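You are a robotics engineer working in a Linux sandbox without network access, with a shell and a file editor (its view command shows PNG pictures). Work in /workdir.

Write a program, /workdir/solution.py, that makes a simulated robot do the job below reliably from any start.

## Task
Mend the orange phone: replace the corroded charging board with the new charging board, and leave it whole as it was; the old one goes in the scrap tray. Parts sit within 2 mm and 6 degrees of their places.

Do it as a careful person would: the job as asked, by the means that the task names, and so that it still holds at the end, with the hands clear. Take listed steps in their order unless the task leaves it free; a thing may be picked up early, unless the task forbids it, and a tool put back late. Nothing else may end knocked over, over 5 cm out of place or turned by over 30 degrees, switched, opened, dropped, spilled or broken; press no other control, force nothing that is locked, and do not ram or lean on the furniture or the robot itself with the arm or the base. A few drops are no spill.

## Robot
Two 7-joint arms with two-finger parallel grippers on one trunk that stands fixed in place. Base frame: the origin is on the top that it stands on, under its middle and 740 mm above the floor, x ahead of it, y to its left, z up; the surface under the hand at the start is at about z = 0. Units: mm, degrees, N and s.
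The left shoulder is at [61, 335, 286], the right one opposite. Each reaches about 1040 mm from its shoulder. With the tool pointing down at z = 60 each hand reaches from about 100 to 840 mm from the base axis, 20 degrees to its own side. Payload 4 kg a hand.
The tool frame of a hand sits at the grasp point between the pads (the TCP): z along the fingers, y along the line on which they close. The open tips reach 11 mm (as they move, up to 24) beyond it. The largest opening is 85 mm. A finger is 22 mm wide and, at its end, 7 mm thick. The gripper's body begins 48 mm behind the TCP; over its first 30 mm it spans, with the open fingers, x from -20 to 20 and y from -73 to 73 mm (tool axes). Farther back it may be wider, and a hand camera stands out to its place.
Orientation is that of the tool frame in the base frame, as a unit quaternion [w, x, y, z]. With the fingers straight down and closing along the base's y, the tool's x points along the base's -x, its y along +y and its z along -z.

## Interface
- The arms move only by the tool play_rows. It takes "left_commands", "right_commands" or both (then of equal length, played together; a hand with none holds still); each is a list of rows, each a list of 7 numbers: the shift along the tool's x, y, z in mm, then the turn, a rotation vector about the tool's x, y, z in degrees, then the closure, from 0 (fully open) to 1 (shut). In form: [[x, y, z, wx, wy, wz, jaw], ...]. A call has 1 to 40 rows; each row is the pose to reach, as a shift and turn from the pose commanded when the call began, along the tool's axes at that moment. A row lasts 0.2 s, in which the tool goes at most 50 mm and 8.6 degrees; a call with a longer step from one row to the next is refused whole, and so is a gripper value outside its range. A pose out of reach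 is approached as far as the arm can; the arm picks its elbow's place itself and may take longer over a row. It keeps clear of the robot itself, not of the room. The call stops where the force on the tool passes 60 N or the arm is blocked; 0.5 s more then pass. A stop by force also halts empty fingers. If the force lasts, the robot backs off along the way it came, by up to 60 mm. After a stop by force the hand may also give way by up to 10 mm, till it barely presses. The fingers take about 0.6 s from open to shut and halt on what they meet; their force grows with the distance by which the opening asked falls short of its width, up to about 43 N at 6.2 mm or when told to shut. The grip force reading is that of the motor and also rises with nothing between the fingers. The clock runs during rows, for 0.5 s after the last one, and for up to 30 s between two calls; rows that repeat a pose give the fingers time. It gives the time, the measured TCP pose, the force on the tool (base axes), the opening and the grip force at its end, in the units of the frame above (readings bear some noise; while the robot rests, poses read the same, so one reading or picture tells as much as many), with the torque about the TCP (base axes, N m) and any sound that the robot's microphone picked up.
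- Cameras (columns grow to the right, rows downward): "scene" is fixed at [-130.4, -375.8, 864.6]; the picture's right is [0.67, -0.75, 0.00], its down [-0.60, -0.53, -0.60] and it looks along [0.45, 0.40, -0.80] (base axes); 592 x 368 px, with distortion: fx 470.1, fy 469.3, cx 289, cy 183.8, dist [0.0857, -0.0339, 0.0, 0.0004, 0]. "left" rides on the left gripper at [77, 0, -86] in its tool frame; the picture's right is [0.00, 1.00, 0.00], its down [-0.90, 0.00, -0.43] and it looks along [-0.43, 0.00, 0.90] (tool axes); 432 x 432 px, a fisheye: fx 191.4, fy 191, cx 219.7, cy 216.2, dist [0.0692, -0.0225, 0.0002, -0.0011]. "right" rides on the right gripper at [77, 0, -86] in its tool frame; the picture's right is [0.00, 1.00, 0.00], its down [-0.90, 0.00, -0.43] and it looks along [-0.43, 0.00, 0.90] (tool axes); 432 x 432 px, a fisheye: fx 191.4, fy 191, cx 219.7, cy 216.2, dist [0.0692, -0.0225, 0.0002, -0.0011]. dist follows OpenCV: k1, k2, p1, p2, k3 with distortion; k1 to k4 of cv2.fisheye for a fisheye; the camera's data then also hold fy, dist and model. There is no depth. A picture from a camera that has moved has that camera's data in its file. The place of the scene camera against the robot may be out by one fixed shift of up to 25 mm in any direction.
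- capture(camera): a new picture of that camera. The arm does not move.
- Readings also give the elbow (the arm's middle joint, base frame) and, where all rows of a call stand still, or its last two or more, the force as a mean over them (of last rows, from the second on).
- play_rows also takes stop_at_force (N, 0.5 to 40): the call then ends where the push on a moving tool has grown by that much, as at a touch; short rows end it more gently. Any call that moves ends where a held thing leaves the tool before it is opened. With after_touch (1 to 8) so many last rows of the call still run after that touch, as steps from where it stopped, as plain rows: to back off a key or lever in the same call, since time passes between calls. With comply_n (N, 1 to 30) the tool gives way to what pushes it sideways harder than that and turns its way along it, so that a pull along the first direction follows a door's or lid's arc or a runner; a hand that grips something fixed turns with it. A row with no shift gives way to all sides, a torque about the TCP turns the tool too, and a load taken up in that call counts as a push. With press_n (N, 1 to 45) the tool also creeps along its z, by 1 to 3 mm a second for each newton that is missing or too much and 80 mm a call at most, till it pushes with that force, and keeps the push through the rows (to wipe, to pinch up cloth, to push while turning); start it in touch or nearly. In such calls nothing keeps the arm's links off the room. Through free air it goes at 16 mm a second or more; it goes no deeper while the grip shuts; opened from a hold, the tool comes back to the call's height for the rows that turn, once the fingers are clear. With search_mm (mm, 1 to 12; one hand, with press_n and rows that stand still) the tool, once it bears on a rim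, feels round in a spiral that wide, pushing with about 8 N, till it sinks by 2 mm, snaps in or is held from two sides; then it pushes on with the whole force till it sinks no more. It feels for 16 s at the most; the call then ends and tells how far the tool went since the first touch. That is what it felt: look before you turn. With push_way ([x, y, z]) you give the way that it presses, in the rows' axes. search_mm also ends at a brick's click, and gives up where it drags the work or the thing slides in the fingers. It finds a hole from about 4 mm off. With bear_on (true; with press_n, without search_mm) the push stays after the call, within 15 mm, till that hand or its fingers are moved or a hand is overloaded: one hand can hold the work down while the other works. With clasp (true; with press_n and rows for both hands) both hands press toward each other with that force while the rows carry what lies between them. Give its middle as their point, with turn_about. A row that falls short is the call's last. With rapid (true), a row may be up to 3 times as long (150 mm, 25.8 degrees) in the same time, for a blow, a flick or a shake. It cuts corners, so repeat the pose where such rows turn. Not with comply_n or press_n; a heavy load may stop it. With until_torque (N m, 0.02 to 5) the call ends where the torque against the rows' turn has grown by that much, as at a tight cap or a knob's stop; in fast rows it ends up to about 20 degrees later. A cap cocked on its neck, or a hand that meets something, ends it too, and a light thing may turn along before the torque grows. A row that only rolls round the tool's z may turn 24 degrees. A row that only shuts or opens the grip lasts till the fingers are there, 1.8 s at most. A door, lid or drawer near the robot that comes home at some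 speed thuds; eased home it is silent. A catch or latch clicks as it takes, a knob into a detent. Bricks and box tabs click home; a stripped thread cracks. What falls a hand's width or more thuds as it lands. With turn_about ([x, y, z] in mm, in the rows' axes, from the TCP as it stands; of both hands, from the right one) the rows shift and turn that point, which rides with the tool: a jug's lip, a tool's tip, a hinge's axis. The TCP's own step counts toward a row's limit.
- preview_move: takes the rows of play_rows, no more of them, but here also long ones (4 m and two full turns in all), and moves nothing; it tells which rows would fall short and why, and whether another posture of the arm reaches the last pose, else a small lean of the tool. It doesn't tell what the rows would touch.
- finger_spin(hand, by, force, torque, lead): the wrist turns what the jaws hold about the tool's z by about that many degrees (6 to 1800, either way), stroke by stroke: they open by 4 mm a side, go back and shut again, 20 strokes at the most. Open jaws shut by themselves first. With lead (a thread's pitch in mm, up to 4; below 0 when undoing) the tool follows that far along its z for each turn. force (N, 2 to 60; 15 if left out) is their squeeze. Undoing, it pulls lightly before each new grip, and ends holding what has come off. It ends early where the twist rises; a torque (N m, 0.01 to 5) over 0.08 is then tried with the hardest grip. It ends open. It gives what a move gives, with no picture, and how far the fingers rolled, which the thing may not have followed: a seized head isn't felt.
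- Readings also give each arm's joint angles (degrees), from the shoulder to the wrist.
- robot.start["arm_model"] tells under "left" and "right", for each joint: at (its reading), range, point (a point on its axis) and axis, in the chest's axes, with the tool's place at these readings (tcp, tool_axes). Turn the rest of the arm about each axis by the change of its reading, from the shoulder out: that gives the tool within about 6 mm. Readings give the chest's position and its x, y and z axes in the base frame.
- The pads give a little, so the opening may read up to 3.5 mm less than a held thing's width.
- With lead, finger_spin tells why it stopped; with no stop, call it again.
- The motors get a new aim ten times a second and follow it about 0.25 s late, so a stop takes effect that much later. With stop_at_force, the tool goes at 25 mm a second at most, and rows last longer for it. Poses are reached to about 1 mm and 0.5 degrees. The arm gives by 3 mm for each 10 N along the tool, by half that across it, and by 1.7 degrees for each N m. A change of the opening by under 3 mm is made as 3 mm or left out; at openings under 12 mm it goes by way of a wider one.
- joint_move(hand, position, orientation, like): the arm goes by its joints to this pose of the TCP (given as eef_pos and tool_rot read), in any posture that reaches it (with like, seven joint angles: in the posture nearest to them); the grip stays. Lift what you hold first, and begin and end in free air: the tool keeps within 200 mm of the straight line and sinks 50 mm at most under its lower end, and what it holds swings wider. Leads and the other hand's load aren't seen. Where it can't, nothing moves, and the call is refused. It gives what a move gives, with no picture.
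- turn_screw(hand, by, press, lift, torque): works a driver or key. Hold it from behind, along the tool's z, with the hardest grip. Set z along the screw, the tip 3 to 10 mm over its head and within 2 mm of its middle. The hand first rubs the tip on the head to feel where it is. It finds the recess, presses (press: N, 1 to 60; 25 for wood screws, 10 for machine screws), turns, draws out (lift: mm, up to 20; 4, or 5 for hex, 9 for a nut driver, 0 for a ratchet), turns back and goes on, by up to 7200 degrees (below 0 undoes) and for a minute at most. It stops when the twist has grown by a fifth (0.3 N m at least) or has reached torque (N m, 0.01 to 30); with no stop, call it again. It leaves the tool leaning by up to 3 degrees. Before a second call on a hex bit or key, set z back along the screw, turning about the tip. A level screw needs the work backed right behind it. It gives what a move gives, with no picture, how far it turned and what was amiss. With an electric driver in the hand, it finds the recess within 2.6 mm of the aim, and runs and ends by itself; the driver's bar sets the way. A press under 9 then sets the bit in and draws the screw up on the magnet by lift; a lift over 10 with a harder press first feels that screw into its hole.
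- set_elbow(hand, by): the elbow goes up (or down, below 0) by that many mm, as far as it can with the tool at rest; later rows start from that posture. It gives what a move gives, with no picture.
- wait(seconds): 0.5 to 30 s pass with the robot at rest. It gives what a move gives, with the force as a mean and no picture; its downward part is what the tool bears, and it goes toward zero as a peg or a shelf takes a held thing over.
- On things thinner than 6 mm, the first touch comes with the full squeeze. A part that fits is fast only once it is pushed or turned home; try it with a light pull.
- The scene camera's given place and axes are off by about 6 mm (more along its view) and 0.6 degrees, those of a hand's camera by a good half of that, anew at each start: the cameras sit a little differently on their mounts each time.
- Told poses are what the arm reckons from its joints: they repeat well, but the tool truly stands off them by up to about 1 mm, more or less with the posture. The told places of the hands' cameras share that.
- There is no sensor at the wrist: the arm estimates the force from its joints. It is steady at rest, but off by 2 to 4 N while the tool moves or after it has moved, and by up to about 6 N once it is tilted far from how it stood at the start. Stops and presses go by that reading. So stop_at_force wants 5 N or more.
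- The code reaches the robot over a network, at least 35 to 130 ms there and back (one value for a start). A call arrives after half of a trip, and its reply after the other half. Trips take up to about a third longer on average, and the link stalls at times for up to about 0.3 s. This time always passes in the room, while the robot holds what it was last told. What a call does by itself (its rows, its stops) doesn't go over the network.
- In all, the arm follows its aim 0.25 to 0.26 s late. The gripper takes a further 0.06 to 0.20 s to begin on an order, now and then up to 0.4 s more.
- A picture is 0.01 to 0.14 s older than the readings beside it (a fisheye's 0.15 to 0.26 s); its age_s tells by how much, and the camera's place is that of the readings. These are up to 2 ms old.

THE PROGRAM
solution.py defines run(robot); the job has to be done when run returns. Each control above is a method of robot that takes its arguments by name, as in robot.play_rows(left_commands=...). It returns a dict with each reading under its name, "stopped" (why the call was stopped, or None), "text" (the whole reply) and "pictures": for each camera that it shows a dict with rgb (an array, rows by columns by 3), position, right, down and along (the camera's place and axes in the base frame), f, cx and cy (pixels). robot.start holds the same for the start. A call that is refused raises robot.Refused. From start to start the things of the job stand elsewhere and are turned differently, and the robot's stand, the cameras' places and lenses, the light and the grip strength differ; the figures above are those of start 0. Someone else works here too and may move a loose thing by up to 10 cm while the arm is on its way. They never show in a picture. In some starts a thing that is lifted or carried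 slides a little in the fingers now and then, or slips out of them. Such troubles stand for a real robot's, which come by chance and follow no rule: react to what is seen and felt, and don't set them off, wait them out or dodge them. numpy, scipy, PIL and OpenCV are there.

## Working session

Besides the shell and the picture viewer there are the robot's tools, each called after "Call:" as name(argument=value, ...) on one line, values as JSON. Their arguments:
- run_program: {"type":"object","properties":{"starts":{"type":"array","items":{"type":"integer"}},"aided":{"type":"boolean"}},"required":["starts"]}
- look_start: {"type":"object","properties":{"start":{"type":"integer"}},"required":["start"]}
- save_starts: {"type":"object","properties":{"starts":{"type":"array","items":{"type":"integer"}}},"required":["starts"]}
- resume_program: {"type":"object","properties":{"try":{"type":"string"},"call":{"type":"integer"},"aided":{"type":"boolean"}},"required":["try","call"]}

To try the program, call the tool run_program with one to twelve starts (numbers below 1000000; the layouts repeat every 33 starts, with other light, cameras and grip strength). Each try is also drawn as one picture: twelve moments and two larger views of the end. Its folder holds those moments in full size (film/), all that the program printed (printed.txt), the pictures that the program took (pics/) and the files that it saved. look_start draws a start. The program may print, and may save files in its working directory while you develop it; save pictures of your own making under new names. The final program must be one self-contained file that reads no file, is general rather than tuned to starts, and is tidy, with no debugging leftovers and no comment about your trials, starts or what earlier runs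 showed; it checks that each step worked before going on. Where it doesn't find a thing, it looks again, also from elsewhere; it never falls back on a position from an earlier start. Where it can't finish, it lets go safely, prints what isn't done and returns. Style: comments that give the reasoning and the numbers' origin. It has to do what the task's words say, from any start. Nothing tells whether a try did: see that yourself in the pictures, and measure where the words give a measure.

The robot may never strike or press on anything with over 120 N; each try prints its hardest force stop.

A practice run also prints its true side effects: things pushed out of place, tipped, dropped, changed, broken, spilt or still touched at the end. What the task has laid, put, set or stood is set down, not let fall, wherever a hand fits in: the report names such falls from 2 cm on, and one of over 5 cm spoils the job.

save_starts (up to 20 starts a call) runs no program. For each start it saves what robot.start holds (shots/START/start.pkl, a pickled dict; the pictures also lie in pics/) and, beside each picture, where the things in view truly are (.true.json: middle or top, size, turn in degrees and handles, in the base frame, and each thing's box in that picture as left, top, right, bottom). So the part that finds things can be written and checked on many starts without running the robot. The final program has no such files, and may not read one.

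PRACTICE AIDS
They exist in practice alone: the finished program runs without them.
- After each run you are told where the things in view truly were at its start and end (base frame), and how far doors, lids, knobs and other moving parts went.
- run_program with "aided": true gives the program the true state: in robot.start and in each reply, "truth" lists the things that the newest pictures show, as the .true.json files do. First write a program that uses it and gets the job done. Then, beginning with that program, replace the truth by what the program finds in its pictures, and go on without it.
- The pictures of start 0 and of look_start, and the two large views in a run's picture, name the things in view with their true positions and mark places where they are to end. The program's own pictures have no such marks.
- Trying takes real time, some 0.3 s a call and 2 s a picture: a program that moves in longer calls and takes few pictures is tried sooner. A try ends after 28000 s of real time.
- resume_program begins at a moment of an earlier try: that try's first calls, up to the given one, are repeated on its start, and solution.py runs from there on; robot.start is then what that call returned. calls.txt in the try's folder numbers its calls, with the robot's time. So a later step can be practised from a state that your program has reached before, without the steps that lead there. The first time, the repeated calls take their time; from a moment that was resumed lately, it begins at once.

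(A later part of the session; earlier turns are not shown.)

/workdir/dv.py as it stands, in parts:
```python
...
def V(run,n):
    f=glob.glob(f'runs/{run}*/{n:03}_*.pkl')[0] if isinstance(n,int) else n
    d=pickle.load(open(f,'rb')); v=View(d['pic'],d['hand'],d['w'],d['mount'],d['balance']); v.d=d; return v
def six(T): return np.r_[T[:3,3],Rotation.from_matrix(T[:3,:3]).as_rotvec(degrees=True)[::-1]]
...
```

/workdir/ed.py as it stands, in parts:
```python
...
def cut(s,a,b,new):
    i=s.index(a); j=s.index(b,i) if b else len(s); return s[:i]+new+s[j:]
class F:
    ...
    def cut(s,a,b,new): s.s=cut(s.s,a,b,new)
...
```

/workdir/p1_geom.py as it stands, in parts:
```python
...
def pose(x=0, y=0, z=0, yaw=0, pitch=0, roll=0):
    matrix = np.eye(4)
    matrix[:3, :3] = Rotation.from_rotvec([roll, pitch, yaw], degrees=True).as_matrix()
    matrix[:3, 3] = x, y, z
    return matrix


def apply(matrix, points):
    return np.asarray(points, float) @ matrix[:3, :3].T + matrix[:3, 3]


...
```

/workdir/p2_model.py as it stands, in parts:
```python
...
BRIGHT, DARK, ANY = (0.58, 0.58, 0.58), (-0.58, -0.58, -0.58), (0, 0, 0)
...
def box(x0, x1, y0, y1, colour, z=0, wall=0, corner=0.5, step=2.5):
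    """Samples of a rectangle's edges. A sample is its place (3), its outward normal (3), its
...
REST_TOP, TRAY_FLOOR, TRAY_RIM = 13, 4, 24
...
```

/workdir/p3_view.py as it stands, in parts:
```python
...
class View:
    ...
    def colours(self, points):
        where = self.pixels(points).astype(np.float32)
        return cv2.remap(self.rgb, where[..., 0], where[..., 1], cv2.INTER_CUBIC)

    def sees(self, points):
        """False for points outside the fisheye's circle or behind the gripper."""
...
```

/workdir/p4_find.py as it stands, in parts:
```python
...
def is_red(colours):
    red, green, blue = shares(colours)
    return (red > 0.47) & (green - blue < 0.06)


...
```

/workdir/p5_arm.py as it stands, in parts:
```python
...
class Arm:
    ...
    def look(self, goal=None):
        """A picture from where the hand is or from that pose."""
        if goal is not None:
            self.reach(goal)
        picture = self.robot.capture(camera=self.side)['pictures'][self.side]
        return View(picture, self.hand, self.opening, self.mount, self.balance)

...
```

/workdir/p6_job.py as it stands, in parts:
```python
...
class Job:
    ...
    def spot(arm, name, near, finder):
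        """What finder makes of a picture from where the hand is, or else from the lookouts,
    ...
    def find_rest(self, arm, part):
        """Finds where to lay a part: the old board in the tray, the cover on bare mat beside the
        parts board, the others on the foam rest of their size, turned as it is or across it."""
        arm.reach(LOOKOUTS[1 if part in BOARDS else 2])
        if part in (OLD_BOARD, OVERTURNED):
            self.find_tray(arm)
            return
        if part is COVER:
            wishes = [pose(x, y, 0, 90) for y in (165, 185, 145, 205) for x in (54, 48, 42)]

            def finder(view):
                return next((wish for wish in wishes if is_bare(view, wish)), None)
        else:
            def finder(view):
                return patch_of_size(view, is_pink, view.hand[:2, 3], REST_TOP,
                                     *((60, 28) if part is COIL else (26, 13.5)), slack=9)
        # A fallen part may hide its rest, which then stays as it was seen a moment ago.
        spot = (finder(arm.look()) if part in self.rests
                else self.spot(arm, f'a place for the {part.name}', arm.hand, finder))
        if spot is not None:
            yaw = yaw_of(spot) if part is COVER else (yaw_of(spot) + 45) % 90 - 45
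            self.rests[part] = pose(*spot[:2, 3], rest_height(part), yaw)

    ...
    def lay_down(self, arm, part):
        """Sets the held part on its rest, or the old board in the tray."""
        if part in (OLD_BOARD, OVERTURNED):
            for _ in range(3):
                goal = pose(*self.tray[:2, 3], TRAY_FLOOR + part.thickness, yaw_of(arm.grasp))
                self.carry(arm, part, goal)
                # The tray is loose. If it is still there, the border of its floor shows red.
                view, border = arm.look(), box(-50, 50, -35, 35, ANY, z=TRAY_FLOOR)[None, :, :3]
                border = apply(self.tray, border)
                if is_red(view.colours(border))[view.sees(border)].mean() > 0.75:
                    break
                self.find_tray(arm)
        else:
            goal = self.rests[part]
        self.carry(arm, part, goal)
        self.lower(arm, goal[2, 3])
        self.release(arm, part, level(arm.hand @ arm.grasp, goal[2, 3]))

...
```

```bash
cd /workdir && cat p1_geom.py p2_model.py p5_arm.py
```

```text
from contextlib import suppress
from dataclasses import dataclass

import cv2
import numpy as np
from scipy.ndimage import gaussian_filter1d, map_coordinates
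from scipy.spatial.transform import Rotation

inv, norm = np.linalg.inv, np.linalg.norm


# ------------------------------------------------------------------ poses (4 x 4 matrices)

def pose(x=0, y=0, z=0, yaw=0, pitch=0, roll=0):
    matrix = np.eye(4)
    matrix[:3, :3] = Rotation.from_rotvec([roll, pitch, yaw], degrees=True).as_matrix()
    matrix[:3, 3] = x, y, z
    return matrix


def apply(matrix, points):
    return np.asarray(points, float) @ matrix[:3, :3].T + matrix[:3, 3]


def yaw_of(matrix):
    return np.degrees(np.arctan2(matrix[1, 0], matrix[0, 0]))


def pitch_of(matrix):
    """How far a pose is turned about its own y from having its x level."""
    return np.degrees(np.arctan2(-matrix[2, 0], matrix[2, 2]))


def tilt_of(matrix):
    return np.degrees(np.arccos(np.clip(matrix[2, 2], -1, 1)))


def level(matrix, z=None):
    """The same place and heading with the tilt taken out, at height z if that is given."""
    return pose(*matrix[:2, 3], matrix[2, 3] if z is None else z, yaw_of(matrix))


def raised(matrix, by):
    return pose(z=by) @ matrix


def gap(start, end):
    """The shift and the turn (a rotation vector) from one pose to another, in base axes."""
    turn = Rotation.from_matrix(end[:3, :3] @ start[:3, :3].T).as_rotvec(degrees=True)
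    return end[:3, 3] - start[:3, 3], turn


def moved(matrix, shift, turn):
    result = pose(*matrix[:3, 3] + shift)
    result[:3, :3] = pose(0, 0, 0, *turn[::-1])[:3, :3] @ matrix[:3, :3]
    return result


def line(start, end, step):
    """Poses from one pose to another, at most `step` mm apart and 8 degrees (8.6 are allowed)."""
    shift, turn = gap(start, end)
    count = int(max(norm(shift) / step, norm(turn) / 8)) + 1
    return [moved(start, shift * k / count, turn * k / count) for k in range(1, count + 1)]


def grid(x0, x1, y0, y1, z, step):
    x, y = np.meshgrid(np.linspace(x0, x1, round((x1 - x0) / step) + 1),
                       np.linspace(y0, y1, round((y1 - y0) / step) + 1))
    return np.stack([x, y, 0 * x + z], -1)


def within(frame, half_x, half_y, points):
    """Which points lie over a rectangle that is centred on a frame."""
    return (np.abs(apply(inv(level(frame)), points)[..., :2]) < [half_x, half_y]).all(-1)


def solve(misfits, spread):
    """The numbers that make misfits(numbers) small (in pixels), each kept near zero by its
    spread. Misfits well over 0.4 px, twice the cameras' noise, are outliers and count little."""
    spread = np.asarray(spread, float)
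    numbers = np.zeros(len(spread))
    for scale in (3, 1.5, 0.8, 0.4, 0.4, 0.4):
        now = misfits(numbers)
        slopes = np.stack([(misfits(numbers + step) - now) / 1e-3
                           for step in 1e-3 * np.eye(len(spread))], 1)
        weighted = slopes.T / (0.3 ** 2 * (1 + (now / scale) ** 2))
        numbers = numbers - np.linalg.solve(weighted @ slopes + np.diag(spread ** -2),
                                            weighted @ now + numbers / spread ** 2)
    return numbers


# ------------------------------------------------------------------ what things look like

# The way in which the colour (red, green, blue) changes from outside an edge to inside it.
BRIGHT, DARK, ANY = (0.58, 0.58, 0.58), (-0.58, -0.58, -0.58), (0, 0, 0)
WARM, COOL = (0.7, 0, -0.7), (-0.7, 0, 0.7)


def box(x0, x1, y0, y1, colour, z=0, wall=0, corner=0.5, step=2.5):
    """Samples of a rectangle's edges. A sample is its place (3), its outward normal (3), its
    colour change (3) and the depth of the wall under it. Rounded corners are left out."""
    def along(low, high):
        count = max(2, round((high - low - 2 * corner) / step))
        return low + corner + (np.arange(count) + 0.5) * (high - low - 2 * corner) / count
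    rows = [(x, y, z, side, 0, 0) for x, side in ((x0, -1), (x1, 1)) for y in along(y0, y1)]
    rows += [(x, y, z, 0, side, 0) for y, side in ((y0, -1), (y1, 1)) for x in along(x0, x1)]
    return np.array([(*row, *colour, wall) for row in rows], float)


def ring(x, y, radius, colour, count):
    angles = np.arange(count) * 2 * np.pi / count
    return np.array([(x + radius * c, y + radius * s, 0, c, s, 0, *colour, 0)
                     for c, s in zip(np.cos(angles), np.sin(angles))])


def holes(x, y, colour):
    return np.vstack([ring(x, y * side, 1.3, colour, 6) for side in (1, -1)])


@dataclass
class Hold:
    """A way to grip a part."""
    spot: np.ndarray        # between the fingertips, in the part's top face; they close along y
    width: float
    bite: float = 0         # how far under that face they must get; 0 if they stand on it


@dataclass(eq=False)
class Part:
    """A part in its own frame: the origin lies in its top face between the places where the
    fingers take it, x points to the phone's camera end and z up."""
    name: str
    width: float            # along y, where it is gripped
    length: tuple           # from, to along x
    thickness: float
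    seat: np.ndarray        # its pose in the holder's frame
    outline: np.ndarray     # edge samples against whatever it lies on
    marks: np.ndarray       # edge samples within its own face
    depth: float            # how far below its top face the fingertips take it
    depth_in_phone: float
    play: float             # how much wider than it the fingers open
    holds: list             # where it can be taken after a fall, the best first

    @property
    def underside(self):
        return grid(*self.length, -self.width / 2, self.width / 2, -self.thickness, 3).reshape(-1, 3)

    @property
    def edges(self):
        return np.vstack([self.outline, self.marks])


GOLD_PLUG = box(-11.6, -8.4, -14, -10, WARM, z=0.7, corner=0.3, step=1.5)
SOCKET = (-13.4, -7.4, -3.8, 3.8)     # the USB socket, 3 mm high
BOARD_OUTLINE = box(-14, 6, -23, 23, ANY, wall=1, corner=2, step=3.5)

# A board is too thin to be pinched off a bare top by its edges, but its socket can be.
BOARD_HOLDS = ([Hold(pose(x), 9) for x in (-10.4, -4, -17)]
               + [Hold(pose(x), 46, 4) for x in (-4, 8, -16)]
               + [Hold(pose(-4, y, 0, 90), 20, 4) for y in (0, 22, -22)])

# The depths keep the fingertips above the lip of the phone's body (29.8 mm over the mat). A
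# board lies just inside that lip, so for it the fingers open only so far that they come down
# on the lip, not beside it.
COVER = Part('back cover', 58, (-64, 64), 12, pose(0, 0, 40),
             box(-64.2, 64.2, -29, 29, WARM, wall=6, corner=9, step=8),
             box(33.5, 60.5, 7.7, 22.5, COOL, z=1.2, corner=4),
             depth=8, depth_in_phone=8, play=10,
             holds=[Hold(pose(x), 58, 7) for x in (0, -25, 25, -45, 45)])
COIL = Part('coil plate', 48, (-44, 44), 1.7, pose(-9, 0, 38.7),
            box(-44, 44, -24, 24, DARK, wall=1.7, corner=3, step=8),
            np.vstack([ring(7, 0, 19, WARM, 20), ring(7, 0, 7, COOL, 8),
                       holes(-36, 17, ANY), holes(40.5, 20, ANY)]),
            depth=7.5, depth_in_phone=7.5, play=7,
            holds=[Hold(pose(x), 48, 0.5) for x in (0, -18, 18, -34, 34)])
SPEAKER = Part('loudspeaker box', 48, (-6, 6), 4, pose(-45, 0, 37),
               box(-6, 6, -24, 24, DARK, wall=4, corner=2.5, step=4),
               np.vstack([box(-4.9, 4.9, -8.35, 8.35, BRIGHT), holes(0, 17, DARK)]),
               depth=6.3, depth_in_phone=6.3, play=7,
               holds=[Hold(pose(0, y, 0, 90), 12, 3.5) for y in (0, 13, -13, 25, -25)]
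               + [Hold(pose(x), 48, 3.5) for x in (0, 9, -9)])
OLD_BOARD = Part('corroded board', 46, (-14, 6), 1, pose(-45, 0, 33), BOARD_OUTLINE, GOLD_PLUG,
                 depth=5.5, depth_in_phone=4.2, play=4, holds=BOARD_HOLDS)
NEW_BOARD = Part('new board', 46, (-14, 6), 1, pose(-45, 0, 33), BOARD_OUTLINE,
                 np.vstack([GOLD_PLUG, box(*SOCKET, BRIGHT, z=3, step=1.5)]),
                 depth=5.5, depth_in_phone=4.2, play=4, holds=BOARD_HOLDS)
# Face down, a board rests on its socket, which lifts its edges enough.
OVERTURNED = Part('corroded board', 46, (-14, 6), 4, pose(-45, 0, 33), BOARD_OUTLINE,
                  BOARD_OUTLINE, depth=5.5, depth_in_phone=5.5, play=7, holds=BOARD_HOLDS[3:])
BOARDS = (OLD_BOARD, NEW_BOARD, OVERTURNED)

# Heights over the mat: the tops of the foam rests and of the tray's floor and rim.
REST_TOP, TRAY_FLOOR, TRAY_RIM = 13, 4, 24

# What stands on the mat, as blocks: the middle's x and y, half the length and width, the top.
# The holder's plate, jaws and knob, then the phone's body, its battery and main board, its pins.
HOLDER = [(0, 0, 93, 59, 10), (0, 0, 73, 19, 28), (-83, 0, 12, 6, 24), (0, 0, 64, 29, 30),
          (15, 0, 47, 23, 37), (-45, 17, 0.5, 0.5, 38.5), (-45, -17, 0.5, 0.5, 38.5)]
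# The parts board about the largest of its three rests; the new board's pad about its only one.
PARTS_BOARD = [(0, 35, 75, 85, 5), (0, 0, 30, 14, REST_TOP), (30, 80, 6, 13, REST_TOP),
               (-30, 80, 4, 13, REST_TOP)]
PAD = [(0, 0, 37, 50, 5), (0, 0, 8, 13, REST_TOP)]
TRAY = [(0, 0, 60, 45, TRAY_FLOOR), (58, 0, 2, 45, TRAY_RIM), (-58, 0, 2, 45, TRAY_RIM),
        (0, 43, 60, 2, TRAY_RIM), (0, -43, 60, 2, TRAY_RIM)]

# The holder's frame lies on the mat under the phone's middle. Its four screws show a dark dot.
SCREWS = np.array([(87 * a, 52 * b, 11) for a in (1, -1) for b in (1, -1)], float)
# The dark pin holes in the links of the open fingers, in the hand's frame.
PIN_HOLES = np.array([(16.2, y * side - 0.17, z) for y, z in ((25.3, 63.7), (31.2, 56.8))
                      for side in (1, -1)])
# The camera in the hand's frame as the robot's data give it, in the camera's own axes.
LEVER = np.array([0, -32.3, -110.8])


# ------------------------------------------------------------------ one arm

class Trouble(Exception):
    """A step didn't work; the message tells what was seen or felt."""


class Lost(Trouble):
    """A thing isn't seen from any of the lookouts."""


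FLIP = np.diag([1, -1, -1, 1])      # between the tool's frame and the hand's
CLEAR = 70                          # from this height on, even shut fingers pass over the phone


class Arm:
    """An arm that is moved by poses of its hand in the base frame."""

    def __init__(self, robot, side):
        self.robot, self.side = robot, side
        self.sign = 1 if side == 'left' else -1
        self.jaw, self.heard, self.at_work = 0, '', False
        self.mount, self.balance = np.zeros(6), np.ones(3)
        self.holder = None      # the phone's holder as this arm's camera and joints have it
        self.grasp = None       # the held part's pose in the hand's frame
        self.held_width = 0
        self.read(robot.start)

    def read(self, reply):
        w, x, y, z = reply[f'{self.side}_tool_rot']
        tool = pose(*reply[f'{self.side}_eef_pos'])
        tool[:3, :3] = Rotation.from_quat([x, y, z, w]).as_matrix()
        self.hand = tool @ FLIP
        self.force = reply[f'{self.side}_force']
        self.opening = reply[f'{self.side}_grip_width']
        self.heard += str(reply.get('heard') or '')

    def play(self, goals, **options):
        """Plays a row for each pose. Returns whether it ended early in a harmless way: at a
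        touch that was asked for, or because fingers that hold nothing brushed something."""
        rows = []
        for goal in goals:
            step = FLIP @ inv(self.hand) @ goal @ FLIP
            rows.append(np.r_[np.concatenate(gap(pose(), step)), self.jaw].tolist())
        reply = self.robot.play_rows(**{f'{self.side}_commands': rows}, **options)
        self.read(reply)
        stop = reply['stopped']
        if stop and 'as much as was asked' not in stop and (
                self.grasp is not None or 'left the tool' not in stop):
            raise Trouble(stop)
        return bool(stop)

    def move(self, *goals, step=40):
        """Goes through these poses in straight lines and comes to rest."""
        rows = [row for start, end in zip((self.hand, *goals), goals)
                for row in line(start, end, step)]
        rows.append(goals[-1])
        for first in range(0, len(rows), 40):
            self.play(rows[first:first + 40])

    def settle(self, goal):
        """Comes within 0.35 mm sideways and 0.3 degrees of a pose. The arm ignores
        corrections under about 1 mm or 0.5 degrees, so each is made by way of a small detour."""
        for gain in [0.7, 0.5] + 13 * [0.4]:
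            shift, turn = gap(self.hand, goal)
            askew = abs(turn[2]) > 0.3 or norm(turn[:2]) > 0.55
            if norm(shift[:2]) < 0.35 and abs(shift[2]) < 1 and not askew:
                return
            if norm(shift) > 12:    # a longer way might not be free
                break
            if norm(shift) > 3 or norm(turn) > 2:
                self.move(goal, step=10)
            else:
                aim = moved(self.hand, gain * shift, gain * turn * askew)
                self.play([aim @ pose(z=2.2, yaw=1.2 * askew), aim, aim])
        if norm(gap(self.hand, goal)[0]) > 1.5:
            raise Trouble('the hand does not get there')

    def feel(self, goal):
        """Goes toward a pose at 5 mm a second, and returns whether something holds it back.
        The force reading errs by up to 6 N in free air, so a stop is set at 7 N and counts only
        if a second push gets no farther."""
        for _ in range(2 + int(norm(gap(self.hand, goal)[0])) // 40):
            rows = line(self.hand, goal, 1)
            if not self.play(rows[:40], stop_at_force=7) and len(rows) <= 40:
                break
        return norm(gap(self.hand, goal)[0]) > 2.5

    def approach(self, goal, above, beyond):
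        """Feels its way along the fingers from `above` a pose to `beyond` it. Returns how far
        beyond it got."""
        self.reach(goal @ pose(z=above + 6))
        self.settle(goal @ pose(z=above))
        self.feel(self.hand @ pose(z=-(inv(goal) @ self.hand)[2, 3] - beyond))
        return -(inv(goal) @ self.hand)[2, 3]

    def open(self, width):
        self.jaw = float(np.clip(1 - width / 85, 0, 1))
        self.play([self.hand] * 2)

    def pinch(self, width):
        """Closes to 3 mm under a thing's width, about half the full squeeze, in steps just over
        the smallest that the fingers make: at one go they would hit a thin part with all of it."""
        for opening in np.arange(width - 3, self.opening - 2.9, 3.3)[::-1]:
            self.open(opening)

    def rise(self):
        self.move(level(self.hand, max(CLEAR, self.hand[2, 3])), step=15)

    def reach(self, goal):
        """Goes to a pose over the top of all that lies on the mat."""
        self.move(*[level(at, max(CLEAR, at[2, 3])) for at in (self.hand, goal)], goal)

    def look(self, goal=None):
        """A picture from where the hand is or from that pose."""
        if goal is not None:
            self.reach(goal)
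        picture = self.robot.capture(camera=self.side)['pictures'][self.side]
        return View(picture, self.hand, self.opening, self.mount, self.balance)

    def swing(self, goal, posture):
        x, y, z, w = Rotation.from_matrix((goal @ FLIP)[:3, :3]).as_quat()
        reply = self.robot.joint_move(hand=self.side, position=goal[:3, 3].tolist(),
                                      orientation=[w, x, y, z], like=posture)
        self.read(reply)
        if reply['stopped']:
            raise Trouble(reply['stopped'])

    def enter(self):
        """Swings in high over the work, with the camera on the far side of the hand: from
        there it looks back between the fingers, and nothing juts toward the robot's mast."""
        self.swing(pose(220, 60 * self.sign, 250), [60, 10, 0, 110, 0, 60, -60])
        self.at_work = True

    def park(self):
        """Goes to its own side, out of the other arm's way and above the leaflet (265 mm)."""
        if self.at_work:
            self.reach(pose(220, 60 * self.sign, 250))
        else:
            self.move(level(self.hand, 340), pose(400, 330 * self.sign, 340, yaw_of(self.hand)))
        self.swing(pose(380, 330 * self.sign, 330, -90 * self.sign), [0, 0, 0, 100, 0, 80, 90])
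        self.at_work = False
```

```bash
cd /workdir && cat p3_view.py p4_find.py
```

```text
# ------------------------------------------------------------------ pictures

def tip_depth(opening):
    """How far the fingertips reach beyond the TCP: they swing on links of 57 mm, from 11 mm
    when open to 24 mm when shut."""
    return np.sqrt(57.15 ** 2 - max(0, opening / 2 - 5) ** 2) - 33.05 + 0.3 * min(1, opening / 46)


def fingers(opening):
    """Points on the fingers in the hand's frame. A finger is 22 mm wide and 7 mm thick at its
    tip; from 6 mm up it thickens toward its links."""
    layers = [grid(-11, 11, opening / 2, opening / 2 + (9 + 0.45 * up if up else 7),
                   up - tip_depth(opening), 3.5).reshape(-1, 3) for up in (0, 6, 14, 22, 30)]
    return np.vstack([layer * [1, side, 1] for layer in layers for side in (1, -1)])


class View:
    """A picture of a hand's camera. The hand's frame is the tool frame with z turned up."""

    def __init__(self, picture, hand, opening, mount, balance):
        self.picture, self.hand, self.opening = picture, hand, opening
        self.rgb = (picture['rgb'] * balance).astype(np.float32)
        self.axes = np.stack([picture[key] for key in ('right', 'down', 'along')], 1)
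        self.camera = self.camera_for(mount)

    def camera_for(self, mount):
        """The camera's pose, given by how much it sits shifted and turned on its mount."""
        camera = np.eye(4)
        camera[:3, :3], camera[:3, 3] = self.axes, self.hand[:3, 3]
        return camera @ pose(0, 0, 0, *mount[3:]) @ pose(*(LEVER + mount[:3]))

    def pixels(self, points, camera=None):
        camera = self.camera if camera is None else camera
        x, y, z = np.moveaxis((np.asarray(points) - camera[:3, 3]) @ camera[:3, :3], -1, 0)
        radius = np.hypot(x, y) + 1e-9
        angle = np.arctan2(radius, z)
        picture = self.picture
        bent = angle * np.polyval([*picture['dist'][::-1], 1], angle ** 2) / radius
        return np.stack([picture['cx'] + picture['f'] * x * bent,
                         picture['cy'] + picture['fy'] * y * bent], -1)

    def colours(self, points):
        where = self.pixels(points).astype(np.float32)
        return cv2.remap(self.rgb, where[..., 0], where[..., 1], cv2.INTER_CUBIC)

    def sees(self, points):
        """False for points outside the fisheye's circle or behind the gripper."""
        inside = norm(self.pixels(points) - (np.array(self.rgb.shape[:2]) - 1) / 2, axis=-1) < 208
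        eye = apply(inv(self.hand), self.camera[:3, 3])
        ray = apply(inv(self.hand), points) - eye

        def crossing(x):
            share = np.minimum((x - eye[0]) / np.minimum(ray[..., 0], -1e-6), 1)
            return np.abs(eye[1] + share * ray[..., 1]), eye[2] + share * ray[..., 2]
        (front_y, front_z), (back_y, _) = crossing(12), crossing(-12)
        inner, tip = self.opening / 2, -tip_depth(self.opening)
        outer = inner + 9 + 0.45 * (front_z - tip)
        finger = (front_z > tip - 1) & (back_y > inner - 1) & (front_y < outer)
        return inside & ~((ray[..., 0] + eye[0] < 12) & (finger | (front_z > tip + 55)))

    def plan(self, frame, half, scale=1):
        """The plane z = 0 of a frame as seen square on, and the points behind its pixels."""
        steps = np.arange(-round(half * scale), round(half * scale) + 1) / scale
        x, y = np.meshgrid(steps, steps, indexing='ij')
        points = apply(frame, np.stack([x, y, 0 * x], -1))
        return self.colours(points), points


def dot_depths(colours, clear):
    """Log brightness, and how much darker each pixel is than all that lies `clear` pixels
    round it: high on dark dots, but not on lines, edges or shadows."""
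    grey = cv2.GaussianBlur(np.log(colours.mean(2).clip(0) + 10), (0, 0), 0.27 * clear)
    around = [np.roll(grey, (round(clear * np.cos(a)), round(clear * np.sin(a))), (0, 1))
              for a in np.arange(8) * np.pi / 4]
    return grey, np.min(around, 0) - grey


def find_dot(view, frame, reach, clear):
    """The pixel of a dark dot within `reach` mm of a frame's origin, or None."""
    scale, margin = 5, 25
    colours, points = view.plan(frame, reach + margin / scale, scale)
    grey, depth = dot_depths(colours, clear * scale)
    depth = depth[margin:-margin, margin:-margin]
    row, column = np.add(np.unravel_index(depth.argmax(), depth.shape), margin)
    near = np.s_[row - 6:row + 7, column - 6:column + 7]
    dark = (cv2.GaussianBlur(grey, (0, 0), 1.3 * scale) - grey)[near]
    weight = (dark - 0.5 * dark.max()).clip(0)
    if depth.max() < 0.04 or not weight.any():
        return None
    return view.pixels(np.average(points[near].reshape(-1, 3), 0, weight.ravel()))


def find_screws(view, holder, reach):
    """Pairs of a screw's place in the holder's frame and its pixel."""
    found = [(screw, find_dot(view, holder @ pose(*screw), reach, 2.6))
             for screw in SCREWS[view.sees(apply(holder, SCREWS))]]
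    return [pair for pair in found if pair[1] is not None]


def rough_mount(view):
    """The shift of the camera on its mount that puts all four pin holes on dark dots."""
    shifts = np.mgrid[-11:11:0.6, -11:11:0.6, -22:22:1.0].reshape(3, -1).T
    holes_seen = apply(view.hand, PIN_HOLES)[:, None] - shifts @ view.axes.T
    where = view.pixels(holes_seen, view.camera_for(np.zeros(6)))
    depth = map_coordinates(dot_depths(view.rgb, 6)[1], [where[..., 1], where[..., 0]], order=1)
    return np.r_[shifts[(depth.sum(0) + 4 * depth.min(0)).argmax()], 0, 0, 0]


def calibrate(views, holder):
    """The camera's offset on its mount and the holder's pose, from views with open fingers.
    The pin holes give the camera's place against the fingers, free of the arm's own errors;
    the screws give its turn. Returns None if too few of them agree."""
    mount = rough_mount(views[0])
    for reach in (8, 2.5):
        for view in views:
            view.camera = view.camera_for(mount)
        screws = [(view, *pair) for view in views for pair in find_screws(view, holder, reach)]
        pins = [(view, point, find_dot(view, view.hand @ pose(*point, pitch=90), 2.5, 1.8))
                for view in views for point in PIN_HOLES]
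        pins = [pin for pin in pins if pin[2] is not None]
        if not screws or not pins:
            return None

        def misfits(numbers):
            cameras = {view: view.camera_for(mount + numbers[:6]) for view in views}
            moved = holder @ pose(*numbers[6:])
            return np.concatenate(
                [view.pixels(apply(moved, at), cameras[view]) - seen for view, at, seen in screws]
                + [view.pixels(apply(view.hand, at), cameras[view]) - seen
                   for view, at, seen in pins])
        numbers = solve(misfits, [2, 2, 2, 0.4, 0.4, 0.4, 10, 10, 0.3, 5])
        good = np.abs(misfits(numbers)).reshape(-1, 2).max(1) < 1
        mount, holder = mount + numbers[:6], holder @ pose(*numbers[6:])
    for view in views:
        view.camera = view.camera_for(mount)
    enough = min(good[:len(screws)].sum(), good[len(screws):].sum()) > 2 * len(views)
    return (mount, holder) if enough else None


def white_balance(views, holder):
    """Channel gains that make the holder's bare steel a neutral grey."""
    steel = apply(holder, [[(x, y, 10) for x in range(-60, 81, 10)] for y in (-52, 52)])
    grey = np.median(np.concatenate([view.colours(steel)[view.sees(steel)] for view in views]), 0)
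    return grey.mean() / grey


def silhouette(view, edges, at):
    """The samples' places in the part's frame: where a wall faces the camera, its foot."""
    eye = apply(inv(at), view.camera[:3, 3])
    facing = ((eye - edges[:, :3]) * edges[:, 3:6]).sum(1) > 0
    return edges[:, :3] - np.outer(facing * edges[:, 9], [0, 0, 1])


def match_edges(view, edges, at, reach):
    """Looks across each edge sample for the step in colour that belongs there. Returns the
    visible samples, the pixels of their steps, their normals in the picture and the steps'
    steepness (grey levels per mm)."""
    points = silhouette(view, edges, at)
    visible = view.sees(apply(at, points))
    points, normals, colours = points[visible], edges[visible, 3:6], edges[visible, 6:9]
    if not len(points):
        return points, points[:, :2], points[:, :2], np.zeros(0)
    across = np.arange(-reach - 1.2, reach + 1.3, 0.2)
    tangents = np.cross(normals, [0, 0, 1])
    lines = points[:, None] + across[:, None] * normals[:, None]
    profile = np.mean([view.colours(apply(at, lines + side * tangents[:, None]))
                       for side in (-0.7, 0, 0.7)], 0)
    change = -gaussian_filter1d(profile, 2, axis=1, order=1) / 0.2
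    steep = np.where(colours.any(1)[:, None], (change * colours[:, None]).sum(2),
                     norm(change, axis=2))
    # Of two steps, the nearer is preferred unless the other is clearly the steeper.
    best = (steep * (1 - 0.4 * (across / reach) ** 2))[:, 6:-6].argmax(1) + 6
    near = np.clip(best[:, None] + np.arange(-4, 5), 0, len(across) - 1)
    weight = np.take_along_axis(steep, near, 1)
    peak = weight.max(1)
    weight = (weight - 0.7 * peak[:, None]).clip(1e-6)
    offset = (across[near] * weight).sum(1) / weight.sum(1)
    found = view.pixels(apply(at, points + offset[:, None] * normals))
    run = view.pixels(apply(at, points + tangents)) - view.pixels(apply(at, points - tangents))
    return points, found, run[:, ::-1] * [1, -1] / norm(run, axis=1)[:, None], peak


def fit(views, edges, guess, spread, reach=3):
    """Moves a pose from `guess` till the edges lie on those in the views; spread is its
    uncertainty (x, y, z, yaw, pitch, roll). Returns the pose and the share of edges that fit."""
    at = guess
    for span in (reach, min(reach, 2), 1.2):
        matches = [(view, *match_edges(view, edges, at, span)) for view in views]
        # The grain of the pictures makes steps of up to about 6 grey levels per mm.
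        clear = np.concatenate([match[4] for match in matches]) > 7
        if clear.sum() < 6:
            return guess, 0

        def misfits(numbers):
            moved = guess @ pose(*numbers)
            return np.concatenate([((view.pixels(apply(moved, points)) - found) * normals).sum(1)
                                   for view, points, found, normals, _ in matches])[clear]
        numbers = solve(misfits, spread)
        at = guess @ pose(*numbers)
    return at, (np.abs(misfits(numbers)) < 0.7).sum() / max(len(clear), len(edges) * 0.6)


# ------------------------------------------------------------------ finding things

def shares(colours):
    """Red, green and blue as shares of their sum: the same in light and shade."""
    return np.moveaxis(colours / (colours.sum(-1, keepdims=True) + 10), -1, 0)


def is_orange(colours):
    red, green, blue = shares(colours)
    return (red > 0.46) & (green - blue > 0.07)


def is_red(colours):
    red, green, blue = shares(colours)
    return (red > 0.47) & (green - blue < 0.06)


def is_pink(colours):
    red, green, blue = shares(colours)
    return (red - green > 0.06) & (blue - green > -0.02) & (red < 0.52) & (colours.sum(-1) > 130)


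def is_mat(colours):
    red, _, blue = shares(colours)
    return blue - red > 0.1


def patches(view, test, around, z, half=260):
    """The patches of one colour on the plane at height z, largest first, as the pose (x along
    the longer side), length and width of the rectangle that each of them fills."""
    colours, points = view.plan(pose(*around[:2], z), half)
    mask = (test(cv2.GaussianBlur(colours, (0, 0), 1)) & view.sees(points)).astype(np.uint8)
    found = []
    for contour in cv2.findContours(mask, cv2.RETR_EXTERNAL, cv2.CHAIN_APPROX_SIMPLE)[0]:
        (column, row), (along_y, along_x), angle = cv2.minAreaRect(contour)
        if cv2.contourArea(contour) > max(60, 0.75 * along_x * along_y):
            yaw = (90 - angle + 90 * (along_y > along_x)) % 180 - 90
            found.append((pose(*points[0, 0] + [row, column, 0], yaw),
                          max(along_x, along_y) + 1, min(along_x, along_y) + 1))
    return sorted(found, key=lambda patch: -patch[1] * patch[2])


def patch_of_size(view, test, around, z, length, width, slack):
    """The patch nearest in size. Side walls seen aslant make a patch larger, by up to slack."""
    fitting = [(abs(long - length) + abs(short - width), at)
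               for at, long, short in patches(view, test, around, z)
               if -4 < long - length < slack and -4 < short - width < slack]
    return min(fitting, key=lambda pair: pair[0])[1] if fitting else None


def is_bare(view, spot):
    """Whether the cover would have nothing but mat under it there, with 4 mm to spare."""
    points = apply(spot, grid(-68, 68, -33, 33, 0, 2))
    return (is_mat(view.colours(points)) & view.sees(points)).mean() > 0.995


def looks_like(view, part, at, close):
    """Tells boards from other rectangles, and in a close picture from each other. They are plain
    green from below and blue from above. The new one's socket is evenly bright (its grey
    scatters by 4 % at most), the corroded one's is stained (by 10 % or more)."""
    if part not in BOARDS:
        return True
    face = view.colours(apply(at, grid(-4, 3, -16, 16, 0, 4)))
    red, green, blue = shares(face)
    if part is OVERTURNED:
        return np.percentile(green - np.maximum(red, blue), 15) > 0.03
    if np.percentile(blue - red, 15) < 0.015:
        return False
    socket = view.colours(apply(at, grid(-12, -9, -2.5, 2.5, 3, 1.3))).mean(-1)
    if socket.std() > 0.07 * socket.mean():
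        return part is OLD_BOARD or not close
    return (part is NEW_BOARD and socket.mean() > 1.15 * face.mean()) or not close


def search(view, part, around, z, half, count, apart):
    """The likeliest poses of a flat part at height z within `half` mm of a place: every place
    and heading is scored by how many of the part's edges find a step in colour there. Gives
    `count` poses, best first and `apart` mm from each other."""
    margin = int(max(norm(part.outline[:, :2], axis=1))) + 2
    colours, points = view.plan(pose(*around[:2], z), half + margin)
    colours = cv2.GaussianBlur(colours, (0, 0), 0.8)
    slope = np.stack(np.gradient(colours, axis=(0, 1))) * view.sees(points)[..., None]
    responses = {}

    def response(colour, sector):
        if (colour, sector) not in responses:
            c, s = np.cos(sector * np.pi / 12), np.sin(sector * np.pi / 12)
            across, along = -c * slope[0] - s * slope[1], s * slope[0] - c * slope[1]
            step = (across @ np.float32(colour) - np.abs(along @ np.float32(colour)) if any(colour)
                    else norm(across, axis=2) - norm(along, axis=2))
            step = np.float32(step / 10).clip(0, 1)
            responses[colour, sector] = cv2.dilate(step, np.ones((3, 3)))
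        return responses[colour, sector]

    size = 2 * half + 1
    best, heading = np.zeros((size, size), np.float32), np.zeros((size, size))
    for yaw in np.arange(0, 360, min(10, 200 / margin)):
        score = np.zeros_like(best)
        for edges, weight in ((part.outline, 2), (part.marks, 1)):
            places = np.round(apply(pose(yaw=yaw), edges[:, :3])).astype(int) + margin
            sectors = np.round((np.degrees(np.arctan2(edges[:, 4], edges[:, 3])) + yaw) / 15) % 24
            for (row, column, _), sector, edge in zip(places, sectors, edges):
                score += response(tuple(edge[6:9]), sector)[
                    row:row + size, column:column + size] * weight / len(edges)
        heading[score > best] = yaw
        best = np.maximum(best, score)
    found = []
    for _ in range(count):
        row, column = np.unravel_index(best.argmax(), best.shape)
        found.append(pose(*points[row + margin, column + margin], heading[row, column]))
        cv2.circle(best, (int(column), int(row)), apart, 0, -1)
    return found
```

```bash
cd /workdir && cat devhook.py mk.sh rec.py rep.py y4.py dv.py ed.py last.sh; ls runs | tail -20
```

```text
# ---- DEV HOOK
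import pickle as _pk, sys as _sys, traceback as _tb
np.set_printoptions(precision=1, suppress=True, linewidth=200)
_S = dict(n=0, clock=0, truth=None, calls=0)
_TN = {COVER: 'oran', COIL: 'coil', SPEAKER: 'loud', OLD_BOARD: 'corr', NEW_BOARD: 'new ', OVERTURNED: 'corr'}
def _six(T): return np.r_[T[:3, 3], Rotation.from_matrix(T[:3, :3]).as_rotvec(degrees=True)[::-1]]
def _log(*a): print(f"[{_S['calls']} {_S['clock']:.0f}]", *a)
def _true(part, T=None):
    return ''.join(f"T({t['centre'][0]:.0f},{t['centre'][1]:.0f},{t['centre'][2]:.0f} y{t['yaw'] + 90:.0f} t{t['tilt']:.0f})" for t in (T or _S['truth'] or []) if t['name'][:4] == _TN[part] and 'centre' in t)
class _Robot:
    def __init__(s, r): s.r = r; s.start = r.start; s.Refused = r.Refused
    def __getattr__(s, k):
        def f(**kw):
            r = getattr(s.r, k)(**kw); _S['calls'] += 1; _S['clock'] = r.get('clock', _S['clock'])
            if k == 'capture': _S['truth'] = r.get('truth')
            if r.get('heard'): _log('HEARD', r['heard'])
            return r
        return f
_look = Arm.look
def _look2(self, *g):
    v = _look(self, *g); _S['n'] += 1; who = _sys._getframe(1).f_code.co_name; j = _S['job']
    _pk.dump(dict(pic=v.picture, hand=v.hand, w=v.opening, mount=self.mount, balance=self.balance, holder=self.holder, grasp=self.grasp, truth=_S['truth'], calls=_S['calls'],
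                  tray=j.tray, rests={_TN[p]: a for p, a in j.rests.items()}, places={_TN[p]: a for p, a in j.places.items()}), open(f"{_S['n']:03}_{who.strip('<>')}.pkl", 'wb'))
    return v
Arm.look = _look2
_fit = fit
def fit(views, edges, guess, spread, reach=3):
    at, sc = _fit(views, edges, guess, spread, reach); who = _sys._getframe(1).f_code.co_name
    if who in ('confirm', 'gauge', 'pick'): _log(f"   {who} #{_S['n']} score {sc:.2f} d", _six(inv(guess) @ at))
    return at, sc
def _wrap(cls, name, after=None, before=None):
    f = getattr(cls, name); static = isinstance(cls.__dict__[name], staticmethod)
    def g(*a, **k):
        if before: before(*a)
        r = f(*a, **k)
        if after: after(r, *a)
        return r
    setattr(cls, name, staticmethod(g) if static else g)
_wrap(Job, '__init__', lambda r, s, *a: _S.update(job=s))
_wrap(Arm, 'feel', lambda r, s, g: _log(f'   feel {r}', _six(s.hand), 'left', norm(gap(s.hand, g)[0]).round(1), 'F', np.array(s.force)))
_wrap(Job, 'locate', lambda r, s, arm, part: _log('LOC', part.name, _six(r), _true(part), *(('seat', _six(inv(arm.holder @ part.seat) @ r)[:4]) if seated(arm, part, r) else ())))
_wrap(Job, 'examine', lambda r, s, arm, part, g: _log(f"   examine #{_S['n']}", part.name, _six(g), None if r is None else _six(r)))
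_wrap(Job, 'pick', lambda r, s, arm, part, at: _log('PICK', part.name, _six(arm.grasp), 'w', arm.opening, 'depth', round(arm.grasp[2, 3] + tip_depth(arm.held_width), 1)))
def _ret(s, arm, part, at, f):
    _log('TRY', f, 'at', _six(at).round(), f"#{_S['n']}", ' '.join(f'{[id(h) for h in part.holds].index(id(h))}:{r:.0f}' for h, r in s.holds_with_room(part, at)[:4]))
_wrap(Job, 'retrieve', lambda r, s, arm, part, *a: _log('GOT', arm.held_width), _ret)
_wrap(Job, 'shove', lambda r, s, arm, part, *a: _log('SHOVE', r, _six(arm.hand).round()))
_wrap(Job, 'survey', lambda r, s, arm: _log('SURVEY', arm.side, _six(arm.holder), arm.mount))
_wrap(Job, 'find_rest', lambda r, s, arm, part: _log('REST', part.name, _six(s.rests.get(part, s.tray))[:4]))
INJECT = 0; SEED = 0; MOST = 2
_move = Arm.move; _done = {}
def _move2(self, *goals, step=40):
    fr = _sys._getframe(1)
    if INJECT and fr.f_code.co_name == 'carry' and len(goals) > 6:
        part = fr.f_locals['part']; key = (part, _sys._getframe(2).f_code.co_name == 'insert')
        rng = _S.setdefault('rng', np.random.default_rng(int(abs(_S['seed']) * 10) + SEED))
        if _done.get(key, 0) < MOST and rng.random() < INJECT.get(_TN[part], 0):
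            _done[key] = _done.get(key, 0) + 1
            rows = [row for a, b in zip((self.hand, *goals), goals) for row in line(a, b, step)]
            k = max(1, int(rng.uniform(0.1, 1) * len(rows))); self.play(rows[:k][:40]); j = self.jaw; g, self.grasp = self.grasp, None
            self.jaw = 1 - (self.opening + 5) / 85; self.play((rows[k:] + 2 * rows[-1:])[:2]); self.jaw = j; self.play([self.hand] * 3); self.grasp = g
            T = [_true(part, self.robot.capture(camera=c).get('truth')) for c in (self.side, 'scene')]
            _log('DROP', part.name, rows[k - 1][:3, 3].round(), T[0] or T[1])
            raise Trouble('injected')
    _move(self, *goals, step=step)
Arm.move = _move2
_run = run
def run(robot):
    _S['seed'] = robot.start['left_eef_pos'][0] + robot.start['right_eef_pos'][1]
    try: _run(_Robot(robot))
    except Exception: print(_tb.format_exc()[-700:])
    _log('END'); print('\n' * 3000)
cd /workdir; cat p1_geom.py p2_model.py p3_view.py p4_find.py p5_arm.py p6_job.py devhook.py > solution.py; [ -n "$1" ] && echo "$1" >> solution.py; python -c "import solution"
import glob,sys,re
tot=ok=0
for d in sorted(glob.glob(f'runs/{sys.argv[1]}_*')):
    L=[l.rstrip() for l in open(d+'/printed.txt') if l.strip()]; eps=[]; true=''
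    for l in L:
        m=re.match(r'\[(\d+) \d+\] (.*)',l); b=re.sub(r'\s+',' ',(m[2] if m else l).strip()).replace('. ',' ').replace('.]',']').replace('[ ','[')
        if b.startswith('DROP') or 'left the tool' in b: eps.append([f'@{m[1] if m else ""} '+(b[5:] if m else 'SLIP '+b[:12])])
        elif b.startswith('LOC'): true=''.join(re.findall(r'T\(.*?\)',b))
        elif not m and 'injected' in b or 'is mended' in b: pass
        elif not m or b.startswith(('TRY','GOT','SHOVE')):
            if not eps: eps.append(['-'])
            if b.startswith('TRY'): b='\n        '+b[4:]+' '+true
            eps[-1].append(re.sub(r'^[a-z ]+: ','',b).split(' Not done')[0].replace('the fingers ','').replace('it had to be pushed to where there is more room','')[:200])
    good=any('is mended' in l for l in L); print('==',d[5:],'OK' if good else 'FAIL',L[-1],len(eps),'drops')
    for k,e in enumerate(eps):
        n=sum('\n' in x for x in e); last=k==len(eps)-1 and not good; tot+=1; ok+=not last
        if last or n>int(sys.argv[2] if len(sys.argv)>2 else 1):
            t=' '.join(e).split('\n'); print('   ','\n'.join(t[:6]+(['        ...'+t[-1][-90:]] if len(t)>6 else [])))
print(ok,'of',tot)
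import glob,sys,re,numpy as np
def nums(t): return [float(x) for x in re.findall(r'-?\d+\.?\d*',t)]
for d in sorted(glob.glob(f'runs/{sys.argv[1]}_*')):
    L=[l.rstrip() for l in open(d+'/printed.txt') if l.strip()]; out=[]; cur=''
    for l in L:
        m=re.match(r'\[\d+ \d+\] (.*)',l)
        if not m:
            if 'is mended' not in l and 'injected' not in l: out.append(l.split('. Not done')[0][:150])
            continue
        b=m[1].strip()
        if b.startswith('PICK'): cur=b[5:16]
        if b.startswith(('confirm','gauge')):
            sc=float(b.split('score')[1].split()[0]); v=np.abs(nums(b.split(' d ')[1]))
            if sc<0.66 or v[:2].max()>1.6 or v[2]>1.9 or v[3:].max()>2.5: out.append(b+' '+cur)
        if b.startswith('examine') and (b.endswith('None') or 'new' not in b or any('DROP new' in o for o in out)): out.append(re.sub(r'\[.*?\]','',b,1))
        if b.startswith('LOC') and 'seat' in b and np.abs(nums(b.split('seat')[1])[:2]).max()>1.15: out.append(l)
        if b.startswith('HEARD') and not re.search('pop|snap',b): out.append(l)
    print('==',d[5:],'OK' if any('is mended' in l for l in L) else 'FAIL',L[-1]); 
    for o in out[:int(sys.argv[2]) if len(sys.argv)>2 else 14]: print('   ',re.sub(r'\s+',' ',o))
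from dv import *
for s in (31,32,33,34,35,36,37,38,40,41,42):
    for f in sorted(glob.glob(f'runs/026_start{s}/*spot.pkl')):
        v=V(None,f)
        if v.hand[2,3]<60:
            t=[t for t in v.d['truth'] if t['name']=='scrap tray'][0]; c=t.get('top') or t['centre']; o=[]
            for dx,dy in ((0,0),(15,0),(-15,0),(0,15),(25,0),(-25,0),(0,25),(40,0),(-40,0)):
                b=apply(pose(c[0]+dx,c[1]+dy,0,t['yaw']),box(-50, 50, -35, 35, ANY, z=TRAY_FLOOR)[None, :, :3]); o.append(round(is_red(v.colours(b))[v.sees(b)].mean(),2))
            print(s,np.array(o)*100)
import pickle,glob,sys
exec(''.join(open(f).read() for f in ['p1_geom.py','p2_model.py','p3_view.py','p4_find.py','p5_arm.py','p6_job.py']))
np.set_printoptions(precision=1,suppress=True,linewidth=170)
from mont import mont
def V(run,n):
    f=glob.glob(f'runs/{run}*/{n:03}_*.pkl')[0] if isinstance(n,int) else n
    d=pickle.load(open(f,'rb')); v=View(d['pic'],d['hand'],d['w'],d['mount'],d['balance']); v.d=d; return v
def six(T): return np.r_[T[:3,3],Rotation.from_matrix(T[:3,:3]).as_rotvec(degrees=True)[::-1]]
def plan(v,at,half,sc): return np.ascontiguousarray(v.plan(at,half,sc)[0][::-1,::-1,::-1].clip(0,255).astype(np.uint8))
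def draw(v,edges,at,half=35,sc=6):
    im=plan(v,at,half,sc)
    P=apply(at,silhouette(v,edges,at)); ok=v.sees(P); e=apply(inv(at),v.camera[:3,3]); Q=apply(inv(at),P); Q=e+(Q-e)*(e[2]/(e[2]-Q[:,2]))[:,None]
    for q,k in zip(Q,ok): cv2.circle(im,(int(round((half-q[1])*sc)),int(round((half-q[0])*sc))),1,(0,255,0) if k else (0,0,255),-1)
    return im
def sub(s,a,b):
    assert s.count(a)==1,(s.count(a),a); return s.replace(a,b)
def cut(s,a,b,new):
    i=s.index(a); j=s.index(b,i) if b else len(s); return s[:i]+new+s[j:]
class F:
    def __init__(s,f): s.f=f
    def __enter__(s): s.s=open(s.f).read(); return s
    def sub(s,a,b): s.s=sub(s.s,a,b)
    def cut(s,a,b,new): s.s=cut(s.s,a,b,new)
    def __exit__(s,t,*a):
        if t is None: open(s.f,'w').write(s.s)
d=$(ls -d /workdir/runs/* | tail -1); grep -v '^$' $d/printed.txt | cut -c1-${1:-200}; tail -1 $d/calls.txt; echo $d
026_start38
026_start39
026_start40
026_start41
026_start42
027_start39
028_start39
029_start33
030_start34
031_start34
032_start34
033_start34
034_start34
035_start34
036_start39
037_start34
038_start34
039_start34
040_start34
041_start34
```

```bash
cd /workdir && cat > y5.py <<'E'
from dv import *
ims=[]
for s in (31,32,33,34,35,36,37,38,40,41,42):
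    for f in sorted(glob.glob(f'runs/026_start{s}/*spot.pkl')):
        v=V(None,f)
        if v.hand[2,3]<60:
            t=[t for t in v.d['truth'] if t['name']=='scrap tray'][0]; c=t.get('top') or t['centre']
            print(s,six(v.hand),np.round(c),t['yaw'])
            for B in (box(-50, 50, -35, 35, ANY, z=TRAY_RIM),box(-54, 54, -39, 39, ANY, z=TRAY_RIM),box(-42,42,-30,30,ANY,z=TRAY_FLOOR)):
              o=[]
              for dx,dy in ((0,0),(5,0),(-5,0),(0,5),(15,0),(-15,0),(0,15),(25,0),(-25,0),(0,25),(40,0),(-40,0)):
                b=apply(pose(c[0]+dx,c[1]+dy,0,t['yaw']),B[None, :, :3]); o.append(round(is_red(v.colours(b))[v.sees(b)].mean(),2))
              print('  ',np.array(o)*100)
            ims.append(v.rgb[...,::-1].clip(0,255).astype(np.uint8))
cv2.imwrite('v/t.png',np.hstack(ims[:3]))
E
python y5.py | head -30
```

```text
31 [ 237.5 -213.8   49.6    0.2    0.     0.1] [ 237. -215.    4.] -90.0
   [100.  99. 100. 100.  40.  69.  77.  38.  67.  68.  33.   0.]
   [ 99. 100.  91.  99.  54. 100.  74.  34.  64.  66.  32.  31.]
   [ 74.  76.  72.  74.  41. 100.  72.  38.  68.  66.  52.   0.]
32 [ 238.9 -213.6   50.6    0.     0.    -0.2] [ 237. -215.    4.] -90.0
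   [100. 100. 100. 100.  40.  69.  77.  38.  36.  68.  41.   0.]
   [100. 100.  75.  97.  54.  72.  75.  35.  46.  66.  31.  31.]
   [ 74.  76.  71.  74.  41. 100.  71.  39.  68.  68.  52.  10.]
33 [ 241.2 -125.2   50.2    0.2    0.1    0. ] [ 241. -125.    4.] 31.0
   [100.  98. 100. 100.  69.  61.  73.  29.  56.  45.  17.  53.]
   [100. 100.  82.  83.  36.  60.  43.  31.  66.  43.  16.  63.]
   [83. 74. 87. 82. 72. 90. 82. 57. 97. 78. 42. 87.]
34 [ 236.1 -214.8   50.8   -0.1   -0.2   -0.3] [ 237. -215.    4.] -90.0
   [100. 100. 100. 100.  38.  70.  76.  36.  43.  66.  36.   0.]
   [ 98. 100.  81.  78.  52.  73.  72.  35.  45.  65.  33.  42.]
   [ 74.  77.  72.  75.  42. 100.  72.  40.  70.  69.  52.  30.]
35 [ 236.6 -213.7   51.    -0.2    0.     0. ] [ 237. -215.    4.] -90.0
   [100. 100. 100. 100.  40.  69.  77.  38.  42.  67.  38.   0.]
   [100. 100.  76.  99.  51.  72.  75.  35.  65.  67.  32.  38.]
   [ 74.  77.  72.  74.  42. 100.  72.  39.  68.  68.  52.  38.]
36 [ 237.2 -213.1   50.9    0.3   -0.2   -0.1] [ 237. -215.    4.] -90.0
   [100.  99. 100. 100.  40.  69.  77.  37.  59.  67.  36.   0.]
   [100. 100.  76. 100.  52.  71.  74.  34.  63.  66.  32.  33.]
   [ 73.  76.  72.  73.  42. 100.  70.  38.  66.  68.  52.   2.]
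37 [ 236.8 -213.7   51.    -0.3   -0.1   -0.1] [ 237. -215.    4.] -90.0
   [100. 100. 100. 100.  40.  69.  77.  39.  42.  67.  41.   0.]
   [100. 100.  76.  88.  52.  72.  74.  36.  48.  65.  33.  40.]
   [73. 76. 72. 73. 42. 99. 70. 40. 67. 68. 52. 38.]
38 [ 236.7 -214.    50.2   -0.2    0.1    0.2] [ 237. -215.    4.] -90.0
   [100. 100. 100. 100.  40.  70.  77.  37.  63.  67.  37.   0.]
```

View /workdir/v/t.png

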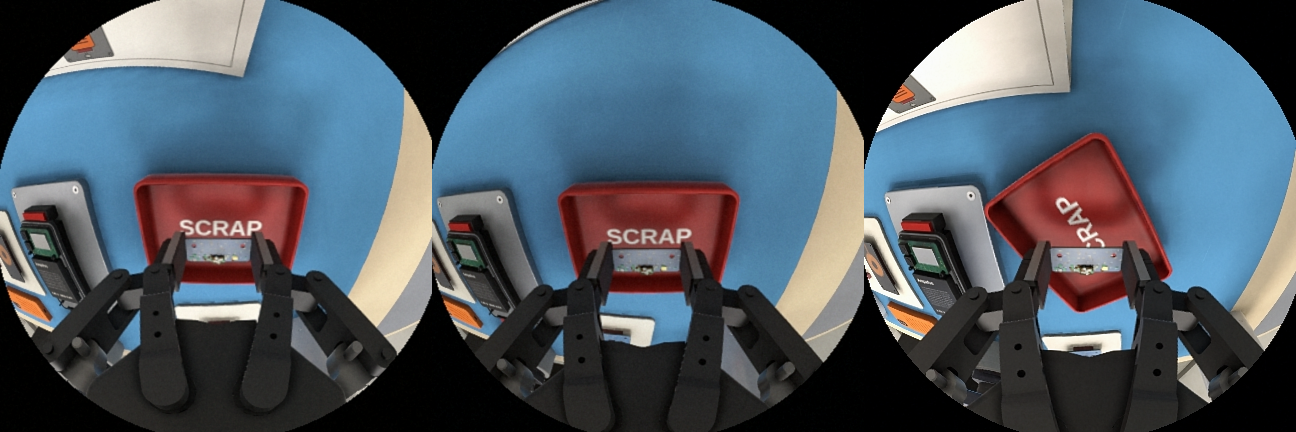

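```bash
cd /workdir && python - <<'E'
from ed import F
with F('p6_job.py') as f:
    f.cut("                # The tray is loose.","                    break\n                self.find_tray",
"""                # The tray is loose. If it is still there, all within its rim shows red.
                view = arm.look()
                border = apply(self.tray, box(-50, 50, -35, 35, ANY)[None, :, :3])
                if is_red(view.colours(border))[view.sees(border)].mean() > 0.8:
""")
E
grep -n "self.tray" p6_job.py; sh mk.sh "ATTEMPTS=26; SEED=1; MOST=1; INJECT={'oran':.4,'coil':.6,'loud':.5,'corr':.5,'new ':.5}"
```

```text
56:        self.tray = None
99:        things = [(self.holder, HOLDER), (self.tray, TRAY), (self.rests.get(COIL), PARTS_BOARD),
210:        self.tray = self.spot(arm, 'the scrap tray', arm.hand, lambda view: patch_of_size(
356:                goal = pose(*self.tray[:2, 3], TRAY_FLOOR + part.thickness, yaw_of(arm.grasp))
360:                border = apply(self.tray, box(-50, 50, -35, 35, ANY)[None, :, :3])
445:            return within(self.tray, 56, 41, at[:3, 3])
```

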